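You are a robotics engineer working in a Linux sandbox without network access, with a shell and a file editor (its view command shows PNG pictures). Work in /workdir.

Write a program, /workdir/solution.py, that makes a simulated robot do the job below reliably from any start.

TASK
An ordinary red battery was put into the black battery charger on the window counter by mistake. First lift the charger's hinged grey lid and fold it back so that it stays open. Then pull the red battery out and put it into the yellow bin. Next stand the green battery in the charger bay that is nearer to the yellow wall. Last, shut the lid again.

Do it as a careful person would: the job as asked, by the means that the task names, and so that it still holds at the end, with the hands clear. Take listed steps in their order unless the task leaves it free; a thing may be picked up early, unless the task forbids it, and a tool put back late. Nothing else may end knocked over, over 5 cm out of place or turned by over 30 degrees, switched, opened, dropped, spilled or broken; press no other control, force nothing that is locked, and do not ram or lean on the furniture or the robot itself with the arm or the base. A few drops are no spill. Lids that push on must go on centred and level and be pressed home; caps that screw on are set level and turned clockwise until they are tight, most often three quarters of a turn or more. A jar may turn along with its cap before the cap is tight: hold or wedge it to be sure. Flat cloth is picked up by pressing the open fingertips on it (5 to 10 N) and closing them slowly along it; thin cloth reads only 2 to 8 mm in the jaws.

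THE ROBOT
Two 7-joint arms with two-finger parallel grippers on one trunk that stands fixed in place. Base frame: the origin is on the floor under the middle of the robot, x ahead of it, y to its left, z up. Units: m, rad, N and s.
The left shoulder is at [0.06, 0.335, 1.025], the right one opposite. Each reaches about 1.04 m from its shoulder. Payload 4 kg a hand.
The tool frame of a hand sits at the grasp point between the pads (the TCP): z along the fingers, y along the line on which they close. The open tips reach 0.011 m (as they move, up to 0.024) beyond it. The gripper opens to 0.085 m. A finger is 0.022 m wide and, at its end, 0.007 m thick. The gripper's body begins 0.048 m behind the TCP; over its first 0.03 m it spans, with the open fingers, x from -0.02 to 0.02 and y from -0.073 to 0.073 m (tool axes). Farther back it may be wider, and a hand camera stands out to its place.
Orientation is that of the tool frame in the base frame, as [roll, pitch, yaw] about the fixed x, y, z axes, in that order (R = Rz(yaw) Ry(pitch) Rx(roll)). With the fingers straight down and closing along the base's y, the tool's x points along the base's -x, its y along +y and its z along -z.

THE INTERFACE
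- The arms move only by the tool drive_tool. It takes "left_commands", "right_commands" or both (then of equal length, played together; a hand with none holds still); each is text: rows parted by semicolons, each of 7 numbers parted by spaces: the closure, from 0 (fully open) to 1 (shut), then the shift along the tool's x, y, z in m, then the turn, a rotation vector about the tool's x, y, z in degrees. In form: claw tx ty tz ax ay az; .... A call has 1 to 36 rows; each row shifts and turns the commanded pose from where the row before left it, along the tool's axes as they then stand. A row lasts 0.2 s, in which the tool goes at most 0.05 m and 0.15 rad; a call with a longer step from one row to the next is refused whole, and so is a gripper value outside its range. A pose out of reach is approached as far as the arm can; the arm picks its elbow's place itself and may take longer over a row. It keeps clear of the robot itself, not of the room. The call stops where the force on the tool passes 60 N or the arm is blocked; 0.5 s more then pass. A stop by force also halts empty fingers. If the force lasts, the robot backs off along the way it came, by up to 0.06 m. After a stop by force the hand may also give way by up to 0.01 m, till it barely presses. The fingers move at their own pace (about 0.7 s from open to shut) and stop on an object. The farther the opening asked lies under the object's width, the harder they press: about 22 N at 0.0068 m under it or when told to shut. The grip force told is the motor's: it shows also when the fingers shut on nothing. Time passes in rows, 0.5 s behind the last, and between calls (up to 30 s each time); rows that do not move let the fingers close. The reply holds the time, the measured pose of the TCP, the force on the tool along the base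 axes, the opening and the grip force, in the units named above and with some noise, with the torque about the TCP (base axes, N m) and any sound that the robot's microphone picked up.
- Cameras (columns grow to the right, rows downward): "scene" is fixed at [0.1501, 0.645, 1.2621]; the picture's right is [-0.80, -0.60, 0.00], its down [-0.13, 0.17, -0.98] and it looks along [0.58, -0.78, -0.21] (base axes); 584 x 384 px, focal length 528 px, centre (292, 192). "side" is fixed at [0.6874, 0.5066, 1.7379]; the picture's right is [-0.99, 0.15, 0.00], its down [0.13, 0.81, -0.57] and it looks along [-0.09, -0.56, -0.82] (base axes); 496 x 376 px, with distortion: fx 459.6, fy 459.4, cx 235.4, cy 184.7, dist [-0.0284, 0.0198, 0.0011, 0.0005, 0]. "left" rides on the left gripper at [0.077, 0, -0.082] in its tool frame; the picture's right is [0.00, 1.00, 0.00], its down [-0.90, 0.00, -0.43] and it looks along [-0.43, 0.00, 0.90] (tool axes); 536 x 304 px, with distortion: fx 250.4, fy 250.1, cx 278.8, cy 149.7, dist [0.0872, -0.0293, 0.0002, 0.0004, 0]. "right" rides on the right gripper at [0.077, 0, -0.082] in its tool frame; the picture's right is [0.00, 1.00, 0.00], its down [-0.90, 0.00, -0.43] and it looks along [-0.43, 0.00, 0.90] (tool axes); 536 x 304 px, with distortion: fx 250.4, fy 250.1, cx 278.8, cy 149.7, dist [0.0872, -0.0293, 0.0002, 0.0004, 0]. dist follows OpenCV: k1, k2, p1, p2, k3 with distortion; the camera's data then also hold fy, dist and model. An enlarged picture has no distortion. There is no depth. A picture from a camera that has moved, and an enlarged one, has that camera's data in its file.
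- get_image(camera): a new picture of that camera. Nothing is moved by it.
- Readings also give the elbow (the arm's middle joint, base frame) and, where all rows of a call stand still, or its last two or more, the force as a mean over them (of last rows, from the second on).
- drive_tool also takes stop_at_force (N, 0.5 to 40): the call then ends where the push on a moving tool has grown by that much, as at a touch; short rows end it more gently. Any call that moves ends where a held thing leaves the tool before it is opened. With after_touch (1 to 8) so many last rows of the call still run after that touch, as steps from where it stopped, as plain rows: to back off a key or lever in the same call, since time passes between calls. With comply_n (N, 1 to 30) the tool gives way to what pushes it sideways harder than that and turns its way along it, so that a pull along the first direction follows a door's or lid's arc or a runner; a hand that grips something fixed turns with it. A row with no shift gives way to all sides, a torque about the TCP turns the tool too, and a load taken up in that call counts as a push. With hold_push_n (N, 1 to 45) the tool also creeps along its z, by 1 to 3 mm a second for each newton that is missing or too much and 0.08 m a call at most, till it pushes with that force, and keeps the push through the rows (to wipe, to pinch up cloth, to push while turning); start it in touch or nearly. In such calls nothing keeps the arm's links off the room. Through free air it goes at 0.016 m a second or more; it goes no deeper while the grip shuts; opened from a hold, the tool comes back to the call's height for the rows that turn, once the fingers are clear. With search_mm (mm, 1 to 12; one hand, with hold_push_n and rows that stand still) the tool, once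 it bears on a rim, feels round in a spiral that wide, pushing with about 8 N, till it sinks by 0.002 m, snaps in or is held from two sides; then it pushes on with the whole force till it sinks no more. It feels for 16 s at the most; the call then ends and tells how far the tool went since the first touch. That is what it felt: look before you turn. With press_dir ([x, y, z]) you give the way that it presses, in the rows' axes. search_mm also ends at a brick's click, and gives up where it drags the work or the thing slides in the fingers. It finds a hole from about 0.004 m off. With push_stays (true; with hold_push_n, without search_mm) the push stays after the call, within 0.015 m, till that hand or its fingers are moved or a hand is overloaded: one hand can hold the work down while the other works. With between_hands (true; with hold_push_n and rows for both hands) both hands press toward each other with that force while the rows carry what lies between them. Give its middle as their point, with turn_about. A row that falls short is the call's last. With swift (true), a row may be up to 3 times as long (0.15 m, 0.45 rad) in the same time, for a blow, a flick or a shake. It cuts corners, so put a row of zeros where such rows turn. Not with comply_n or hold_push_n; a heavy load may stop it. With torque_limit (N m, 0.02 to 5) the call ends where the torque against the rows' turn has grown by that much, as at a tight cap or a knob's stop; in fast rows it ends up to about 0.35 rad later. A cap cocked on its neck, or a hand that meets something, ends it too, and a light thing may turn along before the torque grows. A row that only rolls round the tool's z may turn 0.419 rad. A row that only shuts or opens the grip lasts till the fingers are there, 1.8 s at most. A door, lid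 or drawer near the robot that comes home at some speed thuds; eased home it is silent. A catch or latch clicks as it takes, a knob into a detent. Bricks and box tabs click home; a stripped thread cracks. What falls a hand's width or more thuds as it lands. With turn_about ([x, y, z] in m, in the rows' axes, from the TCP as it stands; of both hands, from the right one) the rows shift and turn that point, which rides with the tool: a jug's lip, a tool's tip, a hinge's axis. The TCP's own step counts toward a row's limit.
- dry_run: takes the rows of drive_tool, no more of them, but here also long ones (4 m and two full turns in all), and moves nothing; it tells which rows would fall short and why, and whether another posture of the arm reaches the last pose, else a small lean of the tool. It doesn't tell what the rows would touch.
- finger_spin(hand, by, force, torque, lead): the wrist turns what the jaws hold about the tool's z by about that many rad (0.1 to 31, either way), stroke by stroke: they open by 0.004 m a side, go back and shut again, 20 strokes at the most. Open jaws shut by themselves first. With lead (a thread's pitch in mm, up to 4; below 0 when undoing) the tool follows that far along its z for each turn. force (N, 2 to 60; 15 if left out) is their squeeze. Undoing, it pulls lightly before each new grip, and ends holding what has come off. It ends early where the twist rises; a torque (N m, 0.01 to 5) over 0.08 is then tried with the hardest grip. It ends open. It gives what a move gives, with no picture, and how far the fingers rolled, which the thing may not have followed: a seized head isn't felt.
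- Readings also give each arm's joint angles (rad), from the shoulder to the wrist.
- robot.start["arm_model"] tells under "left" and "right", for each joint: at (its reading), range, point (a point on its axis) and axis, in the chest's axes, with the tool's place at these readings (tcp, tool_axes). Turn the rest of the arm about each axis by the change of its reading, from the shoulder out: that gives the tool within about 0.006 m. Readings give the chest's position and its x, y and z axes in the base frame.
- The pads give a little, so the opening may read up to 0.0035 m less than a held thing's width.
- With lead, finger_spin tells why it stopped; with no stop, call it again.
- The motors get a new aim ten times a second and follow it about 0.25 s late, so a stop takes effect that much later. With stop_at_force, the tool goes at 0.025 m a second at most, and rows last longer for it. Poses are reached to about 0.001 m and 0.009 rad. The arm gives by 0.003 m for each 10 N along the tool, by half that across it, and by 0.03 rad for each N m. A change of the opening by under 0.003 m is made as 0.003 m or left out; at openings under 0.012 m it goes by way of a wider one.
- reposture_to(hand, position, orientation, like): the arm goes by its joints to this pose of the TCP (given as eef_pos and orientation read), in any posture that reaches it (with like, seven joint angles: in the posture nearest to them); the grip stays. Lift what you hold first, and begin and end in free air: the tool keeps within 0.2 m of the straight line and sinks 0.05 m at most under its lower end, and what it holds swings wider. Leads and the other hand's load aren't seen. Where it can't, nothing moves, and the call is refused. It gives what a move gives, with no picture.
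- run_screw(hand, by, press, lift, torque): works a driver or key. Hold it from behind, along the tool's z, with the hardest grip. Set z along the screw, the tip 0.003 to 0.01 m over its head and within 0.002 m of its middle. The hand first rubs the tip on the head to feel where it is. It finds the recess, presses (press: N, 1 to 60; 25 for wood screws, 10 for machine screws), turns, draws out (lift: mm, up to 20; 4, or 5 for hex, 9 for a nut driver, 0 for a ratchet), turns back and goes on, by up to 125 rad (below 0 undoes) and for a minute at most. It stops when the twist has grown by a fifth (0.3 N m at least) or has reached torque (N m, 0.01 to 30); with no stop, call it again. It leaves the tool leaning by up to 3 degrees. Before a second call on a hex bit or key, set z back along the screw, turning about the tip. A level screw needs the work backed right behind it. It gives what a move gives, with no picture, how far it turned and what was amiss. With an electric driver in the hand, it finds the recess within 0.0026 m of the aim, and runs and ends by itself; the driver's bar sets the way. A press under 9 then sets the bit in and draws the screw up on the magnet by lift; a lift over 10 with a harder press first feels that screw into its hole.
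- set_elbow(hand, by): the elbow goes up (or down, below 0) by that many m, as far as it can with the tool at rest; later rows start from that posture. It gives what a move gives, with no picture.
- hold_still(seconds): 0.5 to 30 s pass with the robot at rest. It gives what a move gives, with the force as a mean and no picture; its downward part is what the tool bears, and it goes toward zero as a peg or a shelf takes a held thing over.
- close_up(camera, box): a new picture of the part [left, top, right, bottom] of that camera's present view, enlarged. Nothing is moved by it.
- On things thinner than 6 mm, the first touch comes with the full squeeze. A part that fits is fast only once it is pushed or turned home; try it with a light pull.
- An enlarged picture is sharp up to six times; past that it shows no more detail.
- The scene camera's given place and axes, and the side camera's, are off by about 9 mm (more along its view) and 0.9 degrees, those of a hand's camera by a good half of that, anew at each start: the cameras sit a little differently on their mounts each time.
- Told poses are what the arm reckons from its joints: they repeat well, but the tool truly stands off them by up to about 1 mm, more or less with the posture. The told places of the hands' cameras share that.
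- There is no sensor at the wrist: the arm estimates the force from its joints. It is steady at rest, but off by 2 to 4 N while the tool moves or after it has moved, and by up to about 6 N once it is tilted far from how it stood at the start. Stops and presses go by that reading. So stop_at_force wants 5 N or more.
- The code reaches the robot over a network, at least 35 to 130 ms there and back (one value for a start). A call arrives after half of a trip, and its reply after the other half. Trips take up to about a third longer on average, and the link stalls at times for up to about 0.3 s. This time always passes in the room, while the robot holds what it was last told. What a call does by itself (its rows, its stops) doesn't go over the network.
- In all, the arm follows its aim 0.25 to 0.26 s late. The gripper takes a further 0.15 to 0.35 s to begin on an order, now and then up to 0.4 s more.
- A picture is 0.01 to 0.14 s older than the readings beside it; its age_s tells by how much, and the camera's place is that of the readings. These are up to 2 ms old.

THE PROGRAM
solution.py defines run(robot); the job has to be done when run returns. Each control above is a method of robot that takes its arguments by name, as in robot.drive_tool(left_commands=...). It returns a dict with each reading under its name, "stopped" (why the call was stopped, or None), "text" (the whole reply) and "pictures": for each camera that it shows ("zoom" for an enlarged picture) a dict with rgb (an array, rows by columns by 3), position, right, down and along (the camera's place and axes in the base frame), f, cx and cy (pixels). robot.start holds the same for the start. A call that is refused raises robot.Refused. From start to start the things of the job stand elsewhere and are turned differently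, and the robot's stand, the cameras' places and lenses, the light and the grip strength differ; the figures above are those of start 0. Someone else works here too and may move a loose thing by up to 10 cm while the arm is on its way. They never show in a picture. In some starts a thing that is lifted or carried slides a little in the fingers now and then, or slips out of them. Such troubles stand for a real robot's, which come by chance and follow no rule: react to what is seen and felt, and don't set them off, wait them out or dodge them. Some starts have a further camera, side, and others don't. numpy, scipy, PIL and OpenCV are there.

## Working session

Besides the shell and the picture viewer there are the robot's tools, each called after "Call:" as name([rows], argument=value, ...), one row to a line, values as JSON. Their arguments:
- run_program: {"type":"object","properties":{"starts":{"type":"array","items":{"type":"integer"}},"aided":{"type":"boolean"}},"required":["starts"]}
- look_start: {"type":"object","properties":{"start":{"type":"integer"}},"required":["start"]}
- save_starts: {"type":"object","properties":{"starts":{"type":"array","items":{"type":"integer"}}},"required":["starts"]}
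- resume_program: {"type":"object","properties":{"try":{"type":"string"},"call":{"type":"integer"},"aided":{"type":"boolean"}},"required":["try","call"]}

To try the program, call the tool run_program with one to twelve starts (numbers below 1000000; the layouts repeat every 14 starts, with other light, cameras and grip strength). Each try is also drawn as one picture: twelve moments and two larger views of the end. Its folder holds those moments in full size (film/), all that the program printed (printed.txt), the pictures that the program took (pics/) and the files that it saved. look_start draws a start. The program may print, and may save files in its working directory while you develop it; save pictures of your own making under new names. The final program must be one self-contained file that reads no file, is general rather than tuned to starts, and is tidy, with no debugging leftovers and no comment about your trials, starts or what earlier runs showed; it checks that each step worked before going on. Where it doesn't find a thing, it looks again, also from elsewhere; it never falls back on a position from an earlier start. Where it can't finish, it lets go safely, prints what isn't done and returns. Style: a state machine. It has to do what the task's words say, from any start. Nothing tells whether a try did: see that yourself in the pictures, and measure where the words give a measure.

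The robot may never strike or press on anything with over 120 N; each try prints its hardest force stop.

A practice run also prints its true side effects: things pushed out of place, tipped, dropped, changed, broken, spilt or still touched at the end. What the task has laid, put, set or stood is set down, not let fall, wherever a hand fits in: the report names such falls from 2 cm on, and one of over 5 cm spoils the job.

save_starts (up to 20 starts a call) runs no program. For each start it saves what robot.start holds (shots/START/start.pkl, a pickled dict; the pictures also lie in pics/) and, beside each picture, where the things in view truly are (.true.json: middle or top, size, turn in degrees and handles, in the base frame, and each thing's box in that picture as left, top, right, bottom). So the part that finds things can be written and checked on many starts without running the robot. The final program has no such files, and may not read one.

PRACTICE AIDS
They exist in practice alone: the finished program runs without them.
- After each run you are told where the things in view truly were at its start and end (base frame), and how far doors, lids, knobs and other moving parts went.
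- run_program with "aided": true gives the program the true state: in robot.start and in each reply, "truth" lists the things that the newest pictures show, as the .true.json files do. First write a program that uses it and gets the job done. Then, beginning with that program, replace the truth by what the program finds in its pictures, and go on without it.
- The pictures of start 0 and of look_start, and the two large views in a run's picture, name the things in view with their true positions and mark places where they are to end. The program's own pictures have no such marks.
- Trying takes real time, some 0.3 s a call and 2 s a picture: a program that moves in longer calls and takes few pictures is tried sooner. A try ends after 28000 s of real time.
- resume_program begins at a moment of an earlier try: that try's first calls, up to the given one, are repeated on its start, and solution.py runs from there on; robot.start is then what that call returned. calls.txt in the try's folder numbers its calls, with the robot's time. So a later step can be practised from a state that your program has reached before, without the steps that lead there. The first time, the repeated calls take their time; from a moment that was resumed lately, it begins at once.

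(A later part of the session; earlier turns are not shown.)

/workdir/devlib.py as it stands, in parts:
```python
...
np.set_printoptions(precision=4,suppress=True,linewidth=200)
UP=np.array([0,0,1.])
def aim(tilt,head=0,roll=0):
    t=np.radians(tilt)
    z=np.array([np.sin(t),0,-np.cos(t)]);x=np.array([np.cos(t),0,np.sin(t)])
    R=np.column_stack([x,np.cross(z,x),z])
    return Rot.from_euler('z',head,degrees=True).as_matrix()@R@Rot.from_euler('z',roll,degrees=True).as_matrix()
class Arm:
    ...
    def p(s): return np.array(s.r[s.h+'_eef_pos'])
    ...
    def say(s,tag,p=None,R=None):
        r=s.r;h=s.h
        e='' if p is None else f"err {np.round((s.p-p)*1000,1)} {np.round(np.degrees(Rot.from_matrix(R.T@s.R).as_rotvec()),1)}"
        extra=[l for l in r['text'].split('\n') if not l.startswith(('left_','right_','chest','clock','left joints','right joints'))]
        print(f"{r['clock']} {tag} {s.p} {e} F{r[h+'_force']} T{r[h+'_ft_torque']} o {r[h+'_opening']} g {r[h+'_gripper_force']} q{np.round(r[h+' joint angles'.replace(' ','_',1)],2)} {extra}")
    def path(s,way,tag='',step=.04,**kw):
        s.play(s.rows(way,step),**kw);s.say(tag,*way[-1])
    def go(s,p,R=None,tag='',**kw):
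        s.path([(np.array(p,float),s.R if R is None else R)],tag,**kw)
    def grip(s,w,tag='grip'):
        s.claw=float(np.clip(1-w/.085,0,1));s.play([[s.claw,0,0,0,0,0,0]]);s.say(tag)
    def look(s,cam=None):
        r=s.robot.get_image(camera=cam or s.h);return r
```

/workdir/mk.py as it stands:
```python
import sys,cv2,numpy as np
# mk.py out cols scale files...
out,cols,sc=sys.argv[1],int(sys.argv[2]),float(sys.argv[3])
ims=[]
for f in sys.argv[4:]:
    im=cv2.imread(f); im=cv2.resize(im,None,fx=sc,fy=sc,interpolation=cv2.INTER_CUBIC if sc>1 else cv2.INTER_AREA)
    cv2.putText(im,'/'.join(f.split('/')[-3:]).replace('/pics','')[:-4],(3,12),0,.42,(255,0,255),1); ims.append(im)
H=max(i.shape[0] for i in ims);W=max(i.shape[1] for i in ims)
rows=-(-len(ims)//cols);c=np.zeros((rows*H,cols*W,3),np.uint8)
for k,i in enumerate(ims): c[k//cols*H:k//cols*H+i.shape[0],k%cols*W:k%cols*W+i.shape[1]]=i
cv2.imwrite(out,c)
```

View /workdir/v/a.png

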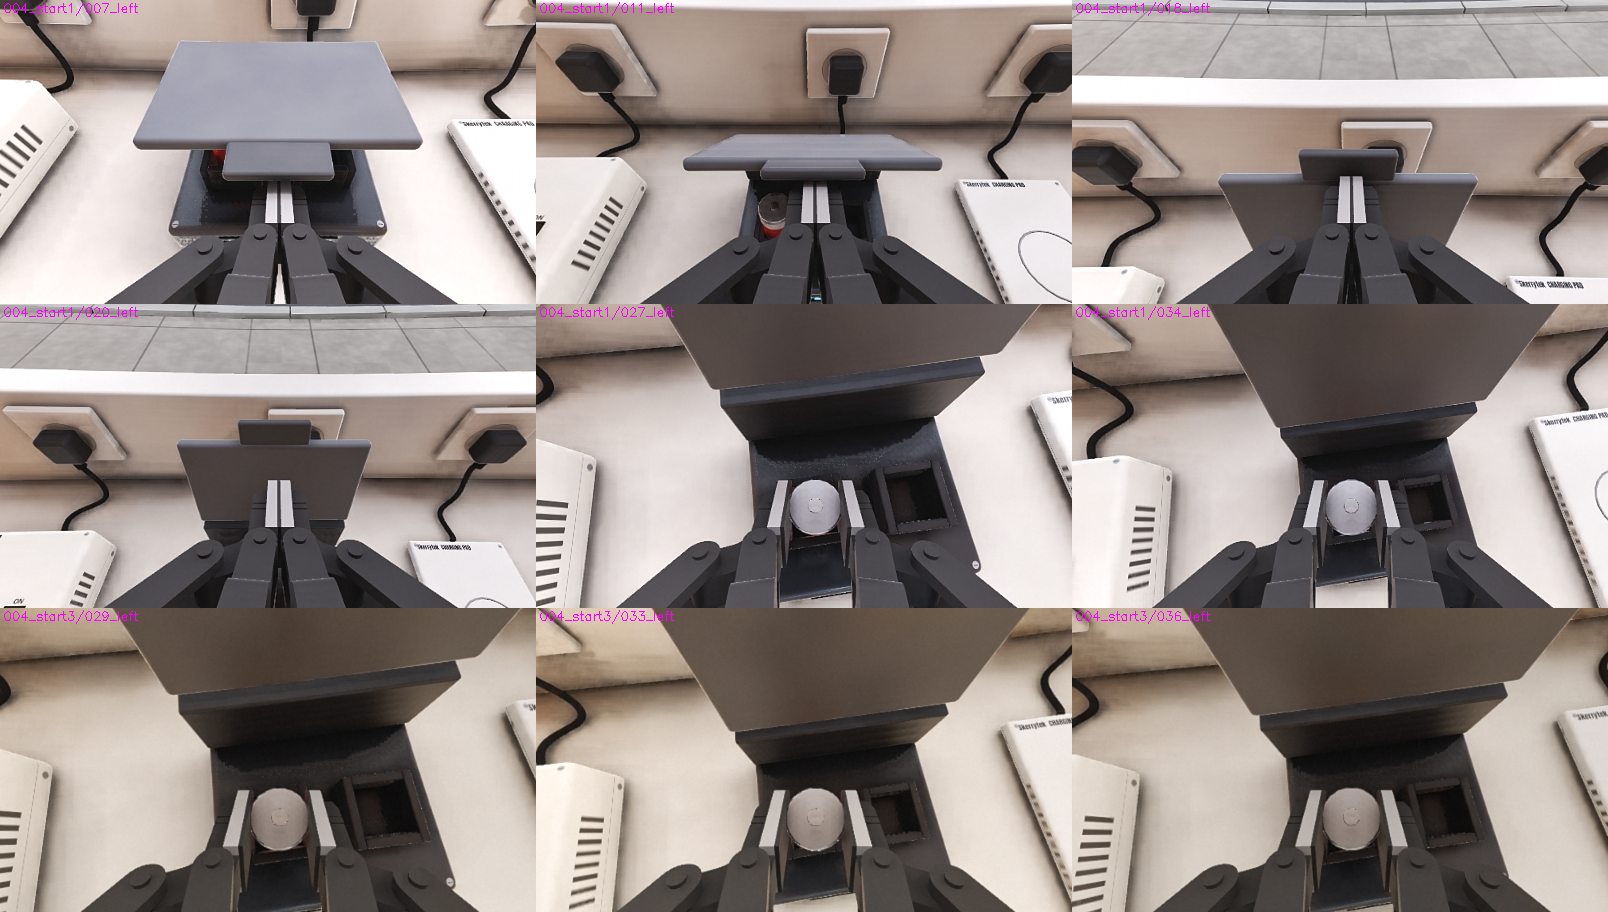

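```bash
cd /workdir; python3 - <<'E'
s=open('devlib.py').read()
s=s.replace("        print(f\"{r['clock']}","        log(f\"{r['clock']}")
s=s.replace("UP=np.array","def log(*a):\n    with open('log.txt','a') as f: print(*a,file=f)\nUP=np.array",1)
open('devlib.py','w').write(s)
E
cat > exp.py <<'E'
import json
def run(robot):
    a=Arm(robot,'left');b=Arm(robot,'right')
    T={};N=[0]
    def upd(r):
        for t in r.get('truth',[]): T[t['name']]=t
    upd(robot.start)
    def keep(r,tag):
        upd(r);N[0]+=1
        d={k:v for k,v in r.items() if k!='pictures'}
        pc=dict(list(r['pictures'].values())[0]);im=pc.pop('rgb');d['pic']=pc;d['all']=dict(T)
        cv2.imwrite(f'k{N[0]:02d}_{tag}.png',im[:,:,::-1]);pickle.dump(d,open(f'k{N[0]:02d}_{tag}.pkl','wb'))
    def see(tag,cam='left'):
        r=a.look(cam);keep(r,tag);log('   ',tag,'lid',T['battery charger lid']['now'],[(t['name'][:12],t['centre'],t['tilt']) for t in r['truth'] if t['name'] in('battery','battery charger','rechargeable battery','parts bin')])
    def zoom(tag,P,half,cam='left'):
        arm=a if cam=='left' else b
        c=arm.p+arm.R@[.077,0,-.082];ax=arm.R@np.array([[0,1,0],[-.903,0,-.43],[-.43,0,.903]]).T
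        d=(P-c)@ax;u=278.8+250*d[0]/d[2];v=149.7+250*d[1]/d[2];h=250*half/d[2]
        box=[int(max(0,u-h*1.76)),int(max(0,v-h)),int(min(536,u+h*1.76)),int(min(304,v+h))]
        try: keep(robot.close_up(camera=cam,box=box),tag)
        except robot.Refused as e: log('refused',e)
    def C(n): return np.array(T[n]['centre'])
    def inhand(n): log('      inhand',np.round((C(n)-a.p)@a.R*1000,1),T[n]['tilt'])
    def settle(p,R):
        for k in range(3):
            if np.linalg.norm(a.p-p)<.0005: break
            a.go(p,R,'settle')
    a.go([.42,.25,1.25],aim(0,0,90))
    a.go([.45,.28,1.25],aim(40,0,0));see('survey');zoom('padsopen',a.p+a.R@[.011,0,0],.032)
    a.grip(.05);zoom('pads50',a.p+a.R@[.011,0,.005],.022)
    a.claw=1
    a.go([.48,.05,1.25],aim(40,0,0));see('survey');zoom('padsshut',a.p+a.R@[.011,0,.005],.02)
    H=np.array(T['battery charger lid']['pivot'])
    a.go(H+[-.2,0,.17],aim(50));see('lidfar');zoom('lidfarz',H+[-.06,0,-.02],.075)
    H=np.array(T['battery charger lid']['pivot'])
    R=aim(65)
    def tip(deg,side,gap=0,r=.1):
        t=np.radians(deg);u=np.array([-np.cos(t),0,np.sin(t)]);n=np.array([np.sin(t),0,np.cos(t)])
        return H+u*r+n*(-.004+side*(.004+gap))-R[:,2]*.024+side*R[:,0]*.011
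    a.go(tip(0,-1,.008)-R[:,2]*.05+UP*.01,R,'pre');see('lidnear');zoom('lidnearz',H+[-.06,0,-.02],.06)
    H=np.array(T['battery charger lid']['pivot'])
    a.go(tip(0,-1,.008),R,'tab',stop_at_force=10)
    a.path([(tip(x,-1),R) for x in np.linspace(0,100,21)[1:]],'open')
    a.go(a.p-R[:,2]*.06,R);see('opened')
    Rb=aim(45,-10)
    B=C('battery');off=Rot.from_euler('z',-10,degrees=True).apply([-.009,0,.026])
    a.claw=1-.05/.085
    a.go(B+off+[-.06,0,.03],Rb);see('red');zoom('redz',B+[.01,-.03,-.01],.065)
    B=C('battery');zoom('redtop',B+[0,0,.025],.025)
    G=B+off
    a.go(G+[0,0,.04],Rb);settle(G+[0,0,.04],Rb);see('redover')
    a.go(G,Rb,'at',stop_at_force=10)
    a.grip(0);see('redheld');inhand('battery')
    a.go(G+UP*.07,Rb,'pull');see('redup');inhand('battery');zoom('redupz',a.p+a.R@[.007,0,.006],.03)
    P=C('parts bin')
    a.go(P+[-.05,0,.2],aim(45,-20),'carry');see('bin');inhand('battery')
    P=C('parts bin')
    a.go(P+[0,0,.12],aim(30,-20),'carry');see('binover');inhand('battery')
    a.go(P+[0,0,.03],aim(30,-20),'down')
    a.go(P+[0,0,0],aim(30,-20),'touch',stop_at_force=6);see('inbin');inhand('battery')
    a.grip(.05);a.go(P+[-.03,0,.2],aim(30,-20));see('binned')
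    a.go([.48,0,1.25],aim(40,0,0));see('survey')
    a.go([.5,.25,1.25],aim(40,0,0));see('survey')
    G=C('rechargeable battery');hd=0
    if G[0]>.7 and G[1]>H[1]+.06: hd=25
    if G[0]>.7 and G[1]<H[1]: hd=-15
    Rg=aim(45,hd);off=Rot.from_euler('z',hd,degrees=True).apply([-.009,0,.026])
    a.go(G+[-.06,0,.16],Rg);see('greenfar')
    G=C('rechargeable battery')
    a.go(G+off+[0,0,.06],Rg);see('greennear')
    G=C('rechargeable battery');zoom('greennearz',G+[0,0,.01],.035)
    a.go(G+off,Rg,'at',stop_at_force=8)
    a.grip(0);see('greenheld');inhand('rechargeable battery');zoom('greenheldz',a.p+a.R@[.007,0,.006],.03)
    a.go(G+off+UP*.13,Rg,'lift');see('greenup');inhand('rechargeable battery')
    S=np.array(T['battery charger first bay']['top'])
    a.go(S+[-.07,0,.11],Rb,'carry');see('bay');inhand('rechargeable battery');zoom('bayz',S+[.01,-.03,.01],.065)
    S=np.array(T['battery charger first bay']['top'])
    b.go([.45,-.15,1.2],aim(20,120))
    b.go(S+[-.1,-.24,.17],aim(70,65));see('right','right');zoom('rightz',a.p,.1,'right')
    d=C('rechargeable battery')-a.p
    goal=S+[0,0,.025]-d
    a.go(goal+UP*.03,Rb,'over');settle(goal+UP*.03,Rb);see('over');inhand('rechargeable battery');zoom('overz',a.p+a.R@[.007,0,.006],.03)
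    see('rightover','right');zoom('rightoverz',a.p-UP*.035,.05,'right')
    goal=S+[0,0,.025]-(C('rechargeable battery')-a.p);settle(goal+UP*.03,Rb)
    a.go(goal-UP*.003,Rb,'insert',stop_at_force=6);see('in');inhand('rechargeable battery')
    a.grip(.045);a.go(a.p+UP*.05,Rb);a.go(a.p+[-.06,0,0],Rb);see('stood');zoom('stoodz',S+[.01,-.03,.01],.065);see('rightstood','right')
    b.go([.45,-.2,1.2],aim(50,80))
    a.claw=1;R=aim(62,-12);H=np.array(T['battery charger lid']['pivot'])
    p0=tip(100,1,0,.108)+R[:,0]*.008
    a.go(p0-R[:,2]*.08,R);see('lidopen')
    a.go(p0+R[:,2]*.03,R,'behind')
    a.path([(tip(x,1,0,.096),R) for x in np.linspace(112,64,9)],'shut');see('half')
    a.path([(tip(x,1,0,.096),R) for x in np.linspace(60,4,15)],'shut')
    a.go(tip(-3,1,0,.096),R,'home',stop_at_force=5)
    a.go(a.p+[-.06,0,.05],R);see('shut');zoom('shutz',H+[-.06,0,-.02],.07)
    a.go([.55,.2,1.2],aim(45));see('end')
    print('lid',T['battery charger lid']['now'],[(n[:8],T[n]['centre'],T[n]['tilt']) for n in('battery','rechargeable battery','battery charger')])
E
cat devlib.py exp.py > solution.py
```

```text
(no output)
```

Call:
run_program(starts=[0,1], aided=true)

```text
start 0: the program ran to its end; ended at 108 s after 98 calls; force stops 0; side effects: none; picture: runs/005_start0/film.png
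truly, at the start (base frame, m): battery charger lid middle [0.903, 0.12, 0.973], turned to -0.0 degrees (shut 0.0, open 100.0); battery middle [0.888, 0.15, 0.94], turned 0.0 degrees; parts bin middle [0.627, -0.043, 0.925], turned -163.0 degrees; rechargeable battery middle [0.829, 0.221, 0.905], turned -85.0 degrees; battery charger first bay top [0.888, 0.15, 0.915], turned -90.0 degrees; light bulb middle [0.668, 0.26, 0.945], turned -90.0 degrees; light bulb middle [0.668, 0.35, 0.945], turned -90.0 degrees; light bulb middle [0.668, 0.44, 0.945], turned -90.0 degrees; bulb rack middle [0.668, 0.35, 0.897], turned -90.0 degrees
truly, at the end (base frame, m): battery charger lid middle [0.903, 0.12, 0.973], turned to -0.0 degrees (shut 0.0, open 100.0); battery middle [0.62, -0.039, 0.909], turned -11.0 degrees; parts bin middle [0.627, -0.043, 0.925], turned -163.0 degrees; rechargeable battery middle [0.8, 0.257, 0.893], turned -144.0 degrees; battery charger first bay top [0.888, 0.15, 0.915], turned -90.0 degrees; light bulb middle [0.668, 0.26, 0.945], turned -90.0 degrees; light bulb middle [0.668, 0.35, 0.945], turned -90.0 degrees; light bulb middle [0.668, 0.44, 0.945], turned -90.0 degrees; hard disk middle [0.648, -0.4, 0.965], turned -90.0 degrees; bulb rack middle [0.668, 0.35, 0.897], turned -90.0 degrees; disk stand middle [0.648, -0.4, 0.911], turned -90.0 degrees; bulb tester test switch middle [0.874, 0.345, 0.948], turned to -28.0 degrees (shut -28.0, open 28.0)
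truly, parts that move: battery charger lid turns from 0 (shut) to 100 (open) degrees: -0 at the start, -0 to 99.5 on the way, -0 at the end; bulb tester test switch turns from -28 (shut) to 28 (open) degrees: -28 at the start, -28 to -28 on the way, -28 at the end; window counter first drawer slides from 0 (shut) to 335 (open) mm: 0 at the start, 0 to 0 on the way, 0 at the end; camera head turns from -90 (shut) to 90 (open) degrees: -0 at the start, -0 to -0 on the way, -0 at the end; window counter second drawer slides from 0 (shut) to 335 (open) mm: 0 at the start, 0 to 0 on the way, 0 at the end; camera recorder left key slides from 0 (shut) to 3 (open) mm: -0 at the start, -0 to -0 on the way, -0 at the end
lid -0.0 [('battery', [0.62, -0.039, 0.909], 0), ('recharge', [0.8, 0.257, 0.893], 90), ('battery ', [0.898, 0.12, 0.924], 0)]

start 1: the program ran to its end; ended at 104 s after 96 calls; force stops 0; side effects: none; picture: runs/005_start1/film.png
truly, at the start (base frame, m): battery charger lid middle [0.853, 0.17, 0.973], turned to -0.0 degrees (shut 0.0, open 100.0); battery middle [0.838, 0.2, 0.94], turned 0.0 degrees; parts bin middle [0.579, -0.016, 0.925], turned 106.0 degrees; rechargeable battery middle [0.682, 0.182, 0.905], turned -98.0 degrees; battery charger first bay top [0.838, 0.2, 0.915], turned -90.0 degrees; light bulb middle [0.618, 0.31, 0.945], turned -90.0 degrees; hard disk middle [0.598, -0.35, 0.965], turned -90.0 degrees; light bulb middle [0.618, 0.4, 0.945], turned -90.0 degrees
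truly, at the end (base frame, m): battery charger lid middle [0.853, 0.17, 0.973], turned to -0.0 degrees (shut 0.0, open 100.0); battery middle [0.572, -0.012, 0.909], turned -12.0 degrees; parts bin middle [0.579, -0.016, 0.925], turned 106.0 degrees; rechargeable battery middle [0.839, 0.2, 0.94], turned -109.0 degrees; battery charger first bay top [0.838, 0.2, 0.915], turned -90.0 degrees; light bulb middle [0.618, 0.31, 0.945], turned -90.0 degrees; hard disk middle [0.598, -0.35, 0.965], turned -90.0 degrees; light bulb middle [0.618, 0.4, 0.945], turned -90.0 degrees; disk stand middle [0.598, -0.35, 0.911], turned -90.0 degrees; bulb rack middle [0.618, 0.4, 0.897], turned -90.0 degrees; light bulb middle [0.618, 0.49, 0.945], turned -90.0 degrees; bulb tester test switch middle [0.824, 0.395, 0.948], turned to -28.0 degrees (shut -28.0, open 28.0); battery charger middle [0.848, 0.17, 0.924], turned -90.0 degrees; camera recorder left key middle [0.778, -0.33, 0.933], slid to -0.0 (shut 0.0, open 0.003); camera head middle [0.848, -0.25, 1.0], turned to -0.0 degrees (shut -90.0, open 90.0)
truly, parts that move: battery charger lid turns from 0 (shut) to 100 (open) degrees: -0 at the start, -0 to 99.4 on the way, -0 at the end; bulb tester test switch turns from -28 (shut) to 28 (open) degrees: -28 at the start, -28 to -28 on the way, -28 at the end; window counter first drawer slides from 0 (shut) to 335 (open) mm: 0 at the start, 0 to 0 on the way, 0 at the end; camera head turns from -90 (shut) to 90 (open) degrees: -0 at the start, -0 to -0 on the way, -0 at the end; window counter second drawer slides from 0 (shut) to 335 (open) mm: 0 at the start, 0 to 0 on the way, 0 at the end; camera recorder left key slides from 0 (shut) to 3 (open) mm: -0 at the start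, -0 to -0 on the way, -0 at the end; camera recorder right key slides from 0 (shut) to 3 (open) mm: -0 at the start, -0 to -0 on the way, -0 at the end
lid -0.0 [('battery', [0.572, -0.012, 0.909], 0), ('recharge', [0.839, 0.2, 0.94], 0), ('battery ', [0.848, 0.17, 0.924], 0)]
```

```bash
cd /workdir; ls runs/005_start0 | head -8; grep -A22 greenfar runs/005_start0/log.txt | sed -E 's/T\[[^]]*\]//; s/q\[[^]]*\]//' | cut -c1-250; python3 mk.py v/a.png 3 1 runs/005_start0/k*_{greennear,greenheld,greenup}.png runs/005_start1/k*_{survey,right,rightz,rightover,rightoverz,overz,bayz}.png
```

```text
calls.txt
film
film.png
k01_survey.pkl
k01_survey.png
k02_padsopen.pkl
k02_padsopen.png
k03_pads50.pkl
    greenfar lid 99.5 [('battery', [0.62, -0.039, 0.909], 0), ('parts bin', [0.627, -0.043, 0.925], 0), ('rechargeable', [0.829, 0.221, 0.905], 0), ('battery char', [0.898, 0.12, 0.924], 0)]
55.7  [0.8205 0.217  0.9908] err [-0.3 -0.2 -0.2] [-0.  -0.1 -0.1] F[-0.5, -0.3, 1.4]  o 0.0504 g 0.0  []
    greennear lid 99.5 [('battery', [0.62, -0.039, 0.909], 0), ('parts bin', [0.627, -0.043, 0.925], 0), ('rechargeable', [0.829, 0.221, 0.905], 0), ('battery char', [0.898, 0.12, 0.924], 0)]
58.9 at [0.8206 0.2181 0.9304] err [-0.2  0.9 -0.6] [-0.  -0.1 -0.1] F[-2.1, -0.5, 2.8]  o 0.0504 g 0.0  []
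60.2 grip [0.8211 0.2176 0.9312]  F[0.0, -1.4, 1.2]  o 0.0256 g 21.8  []
    greenheld lid 99.5 [('battery', [0.62, -0.039, 0.909], 0), ('parts bin', [0.627, -0.043, 0.925], 0), ('rechargeable', [0.829, 0.221, 0.905], 0), ('battery char', [0.898, 0.12, 0.924], 0)]
      inhand [-12.4   0.2  24.6] 0
62.0 lift [0.8199 0.2173 1.0593] err [-0.9  0.1 -1.7] [-0.1 -0.1  0.1] F[-1.2, -0.9, 1.7]  o 0.0 g 15.8  ['stopped in row 4 (left hand): the held thing left the tool; the commanded pose is now the measured one']
    greenup lid 99.5 [('battery', [0.62, -0.039, 0.909], 0), ('parts bin', [0.627, -0.043, 0.925], 0), ('rechargeable', [0.8, 0.257, 0.893], 90), ('battery char', [0.898, 0.12, 0.924], 0)]
      inhand [-118.4  -44.5  116.8] 90
63.7 carry [0.818  0.15   1.0246] err [-0.   0.  -0.4] [ 0.1 -0.  -0.1] F[-2.2, -0.4, 2.6]  o 0.0 g 16.1  []
    bay lid 99.5 [('battery', [0.62, -0.039, 0.909], 0), ('parts bin', [0.627, -0.043, 0.925], 0), ('rechargeable', [0.8, 0.257, 0.893], 90), ('battery char', [0.898, 0.12, 0.924], 0)]
      inhand [-118.4 -102.5   67.5] 90
66.1  [ 0.4501 -0.1501  1.1998] err [ 0.1 -0.1 -0.2] [-0.1  0.2  0.2] F[-0.8, -0.7, -0.8]  o 0.0853 g 0.0  []
69.4  [ 0.7876 -0.0882  1.0863] err [-0.4  1.8  1.3] [ 0.3 -0.2 -0.1] F[-2.2, -3.8, -1.2]  o 0.0853 g 0.1  []
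    right lid 99.5 [('battery', [0.62, -0.039, 0.909], 0), ('parts bin', [0.627, -0.043, 0.925], 0), ('rechargeable', [0.8, 0.257, 0.893], 90), ('battery char', [0.898, 0.12, 0.924], 0)]
75.6 over [0.9044 0.0438 1.1007] err [-1.6  0.8 -0.9] [ 0.1  0.5 -0.1] F[-1.3, 0.9, 2.2]  o 0.0 g 15.9  []
77.1 settle [0.9044 0.0428 1.0997] err [-1.6 -0.2 -1.9] [-0.2  0.5 -0.1] F[-1.4, 0.9, 2.7]  o 0.0 g 16.1  ['left hand out of reach, approached as far as the arm can: row 1 (row 1: joint 4 at its end (1 is at the shoulder); short by 0.004 m and 0.017 
78.3 settle [0.9033 0.0437 1.1008] err [-2.7  0.7 -0.8] [ 0.1  0.3 -0.1] F[-0.9, 0.1, 0.3]  o 0.0 g 16.1  []
79.0 settle [0.9033 0.044  1.1009] err [-2.7  1.  -0.7] [ 0.1  0.3 -0.1] F[-0.9, 0.1, 0.4]  o 0.0 g 16.1  ['left hand out of reach, approached as far as the arm can: row 1 (row 1: joint 4 at its end (1 is at the shoulder); short by 0.005 m and 0.017 
    over lid 99.5 [('battery', [0.62, -0.039, 0.909], 0), ('parts bin', [0.627, -0.043, 0.925], 0), ('rechargeable', [0.8, 0.257, 0.893], 90), ('battery char', [0.898, 0.12, 0.924], 0)]
      inhand [-244.8 -192.4   48. ] 90
    rightover lid 99.5 [('battery', [0.62, -0.039, 0.909], 0), ('parts bin', [0.627, -0.043, 0.925], 0), ('rechargeable', [0.8, 0.257, 0.893], 90), ('battery char', [0.898, 0.12, 0.924], 0)]
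```

View /workdir/v/a.png

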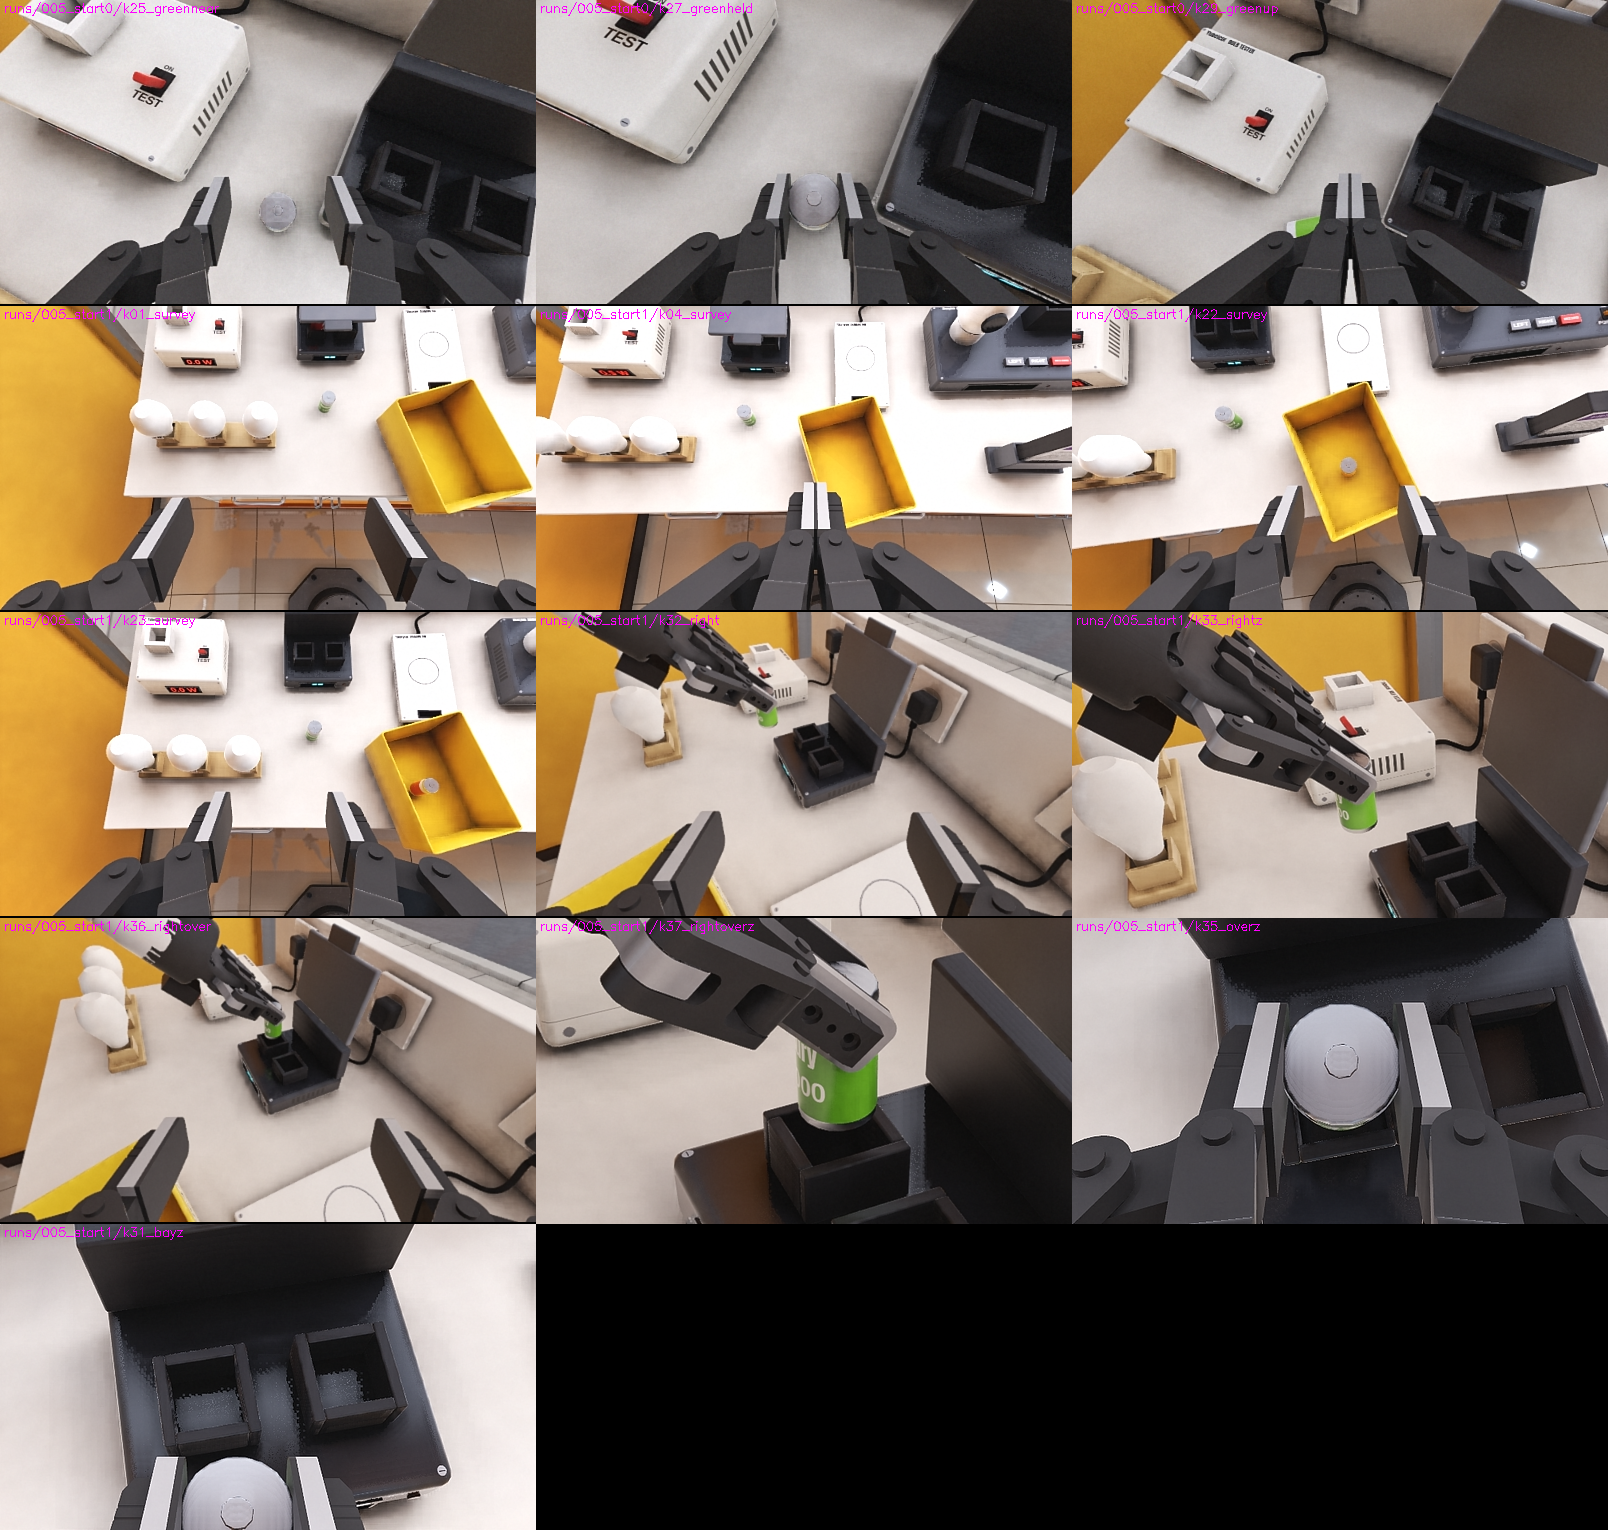

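```bash
cd /workdir; python3 - <<'E'
s=open('exp.py').read()
s=s.replace("aim(40,0,0));see('survey')","aim(50,0,0));see('survey')")
s=s.replace("""    def inhand(n): log('      inhand',np.round((C(n)-a.p)@a.R*1000,1),T[n]['tilt'])
""","""    def inhand(n):
        log('      inhand',np.round((C(n)-a.p)@a.R*1000,1),T[n]['tilt'])
        if a.r['left_opening']<.015:
            log('DROPPED',n);a.claw=0
            a.go([a.p[0]-.05,a.p[1],1.15],aim(50));see('lost');see('lostscene','scene')
            a.go([.48,0,1.25],aim(50,0,0));see('survey')
            a.go([.5,.25,1.25],aim(50,0,0));see('survey')
            P=C(n)
            if P[2]>.8:
                a.go(P+[-.08,0,.2],aim(50));see('lying');zoom('lyingz',C(n),.05)
                a.go(P+[-.03,-.06,.18],aim(45,15));see('lying');zoom('lyingz',C(n),.05)
            print('dropped',n,T[n]['centre'],T[n]['tilt'])
            raise StopIteration
""")
s=s.replace("def run(robot):","def run(robot):\n    try: job(robot)\n    except StopIteration: pass\ndef job(robot):")
s=s.replace("""    print('lid',""","""    a.grip(.05);a.go([.62,.2,1.2],aim(90));b.go([.5,-.1,1.13],aim(115,90));see('geom','right')
    a.go([.62,.2,1.2],aim(90,0,90));see('geom','right')
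    print('lid',""")
open('exp.py','w').write(s)
E
cat devlib.py exp.py > solution.py
```

```text
(no output)
```

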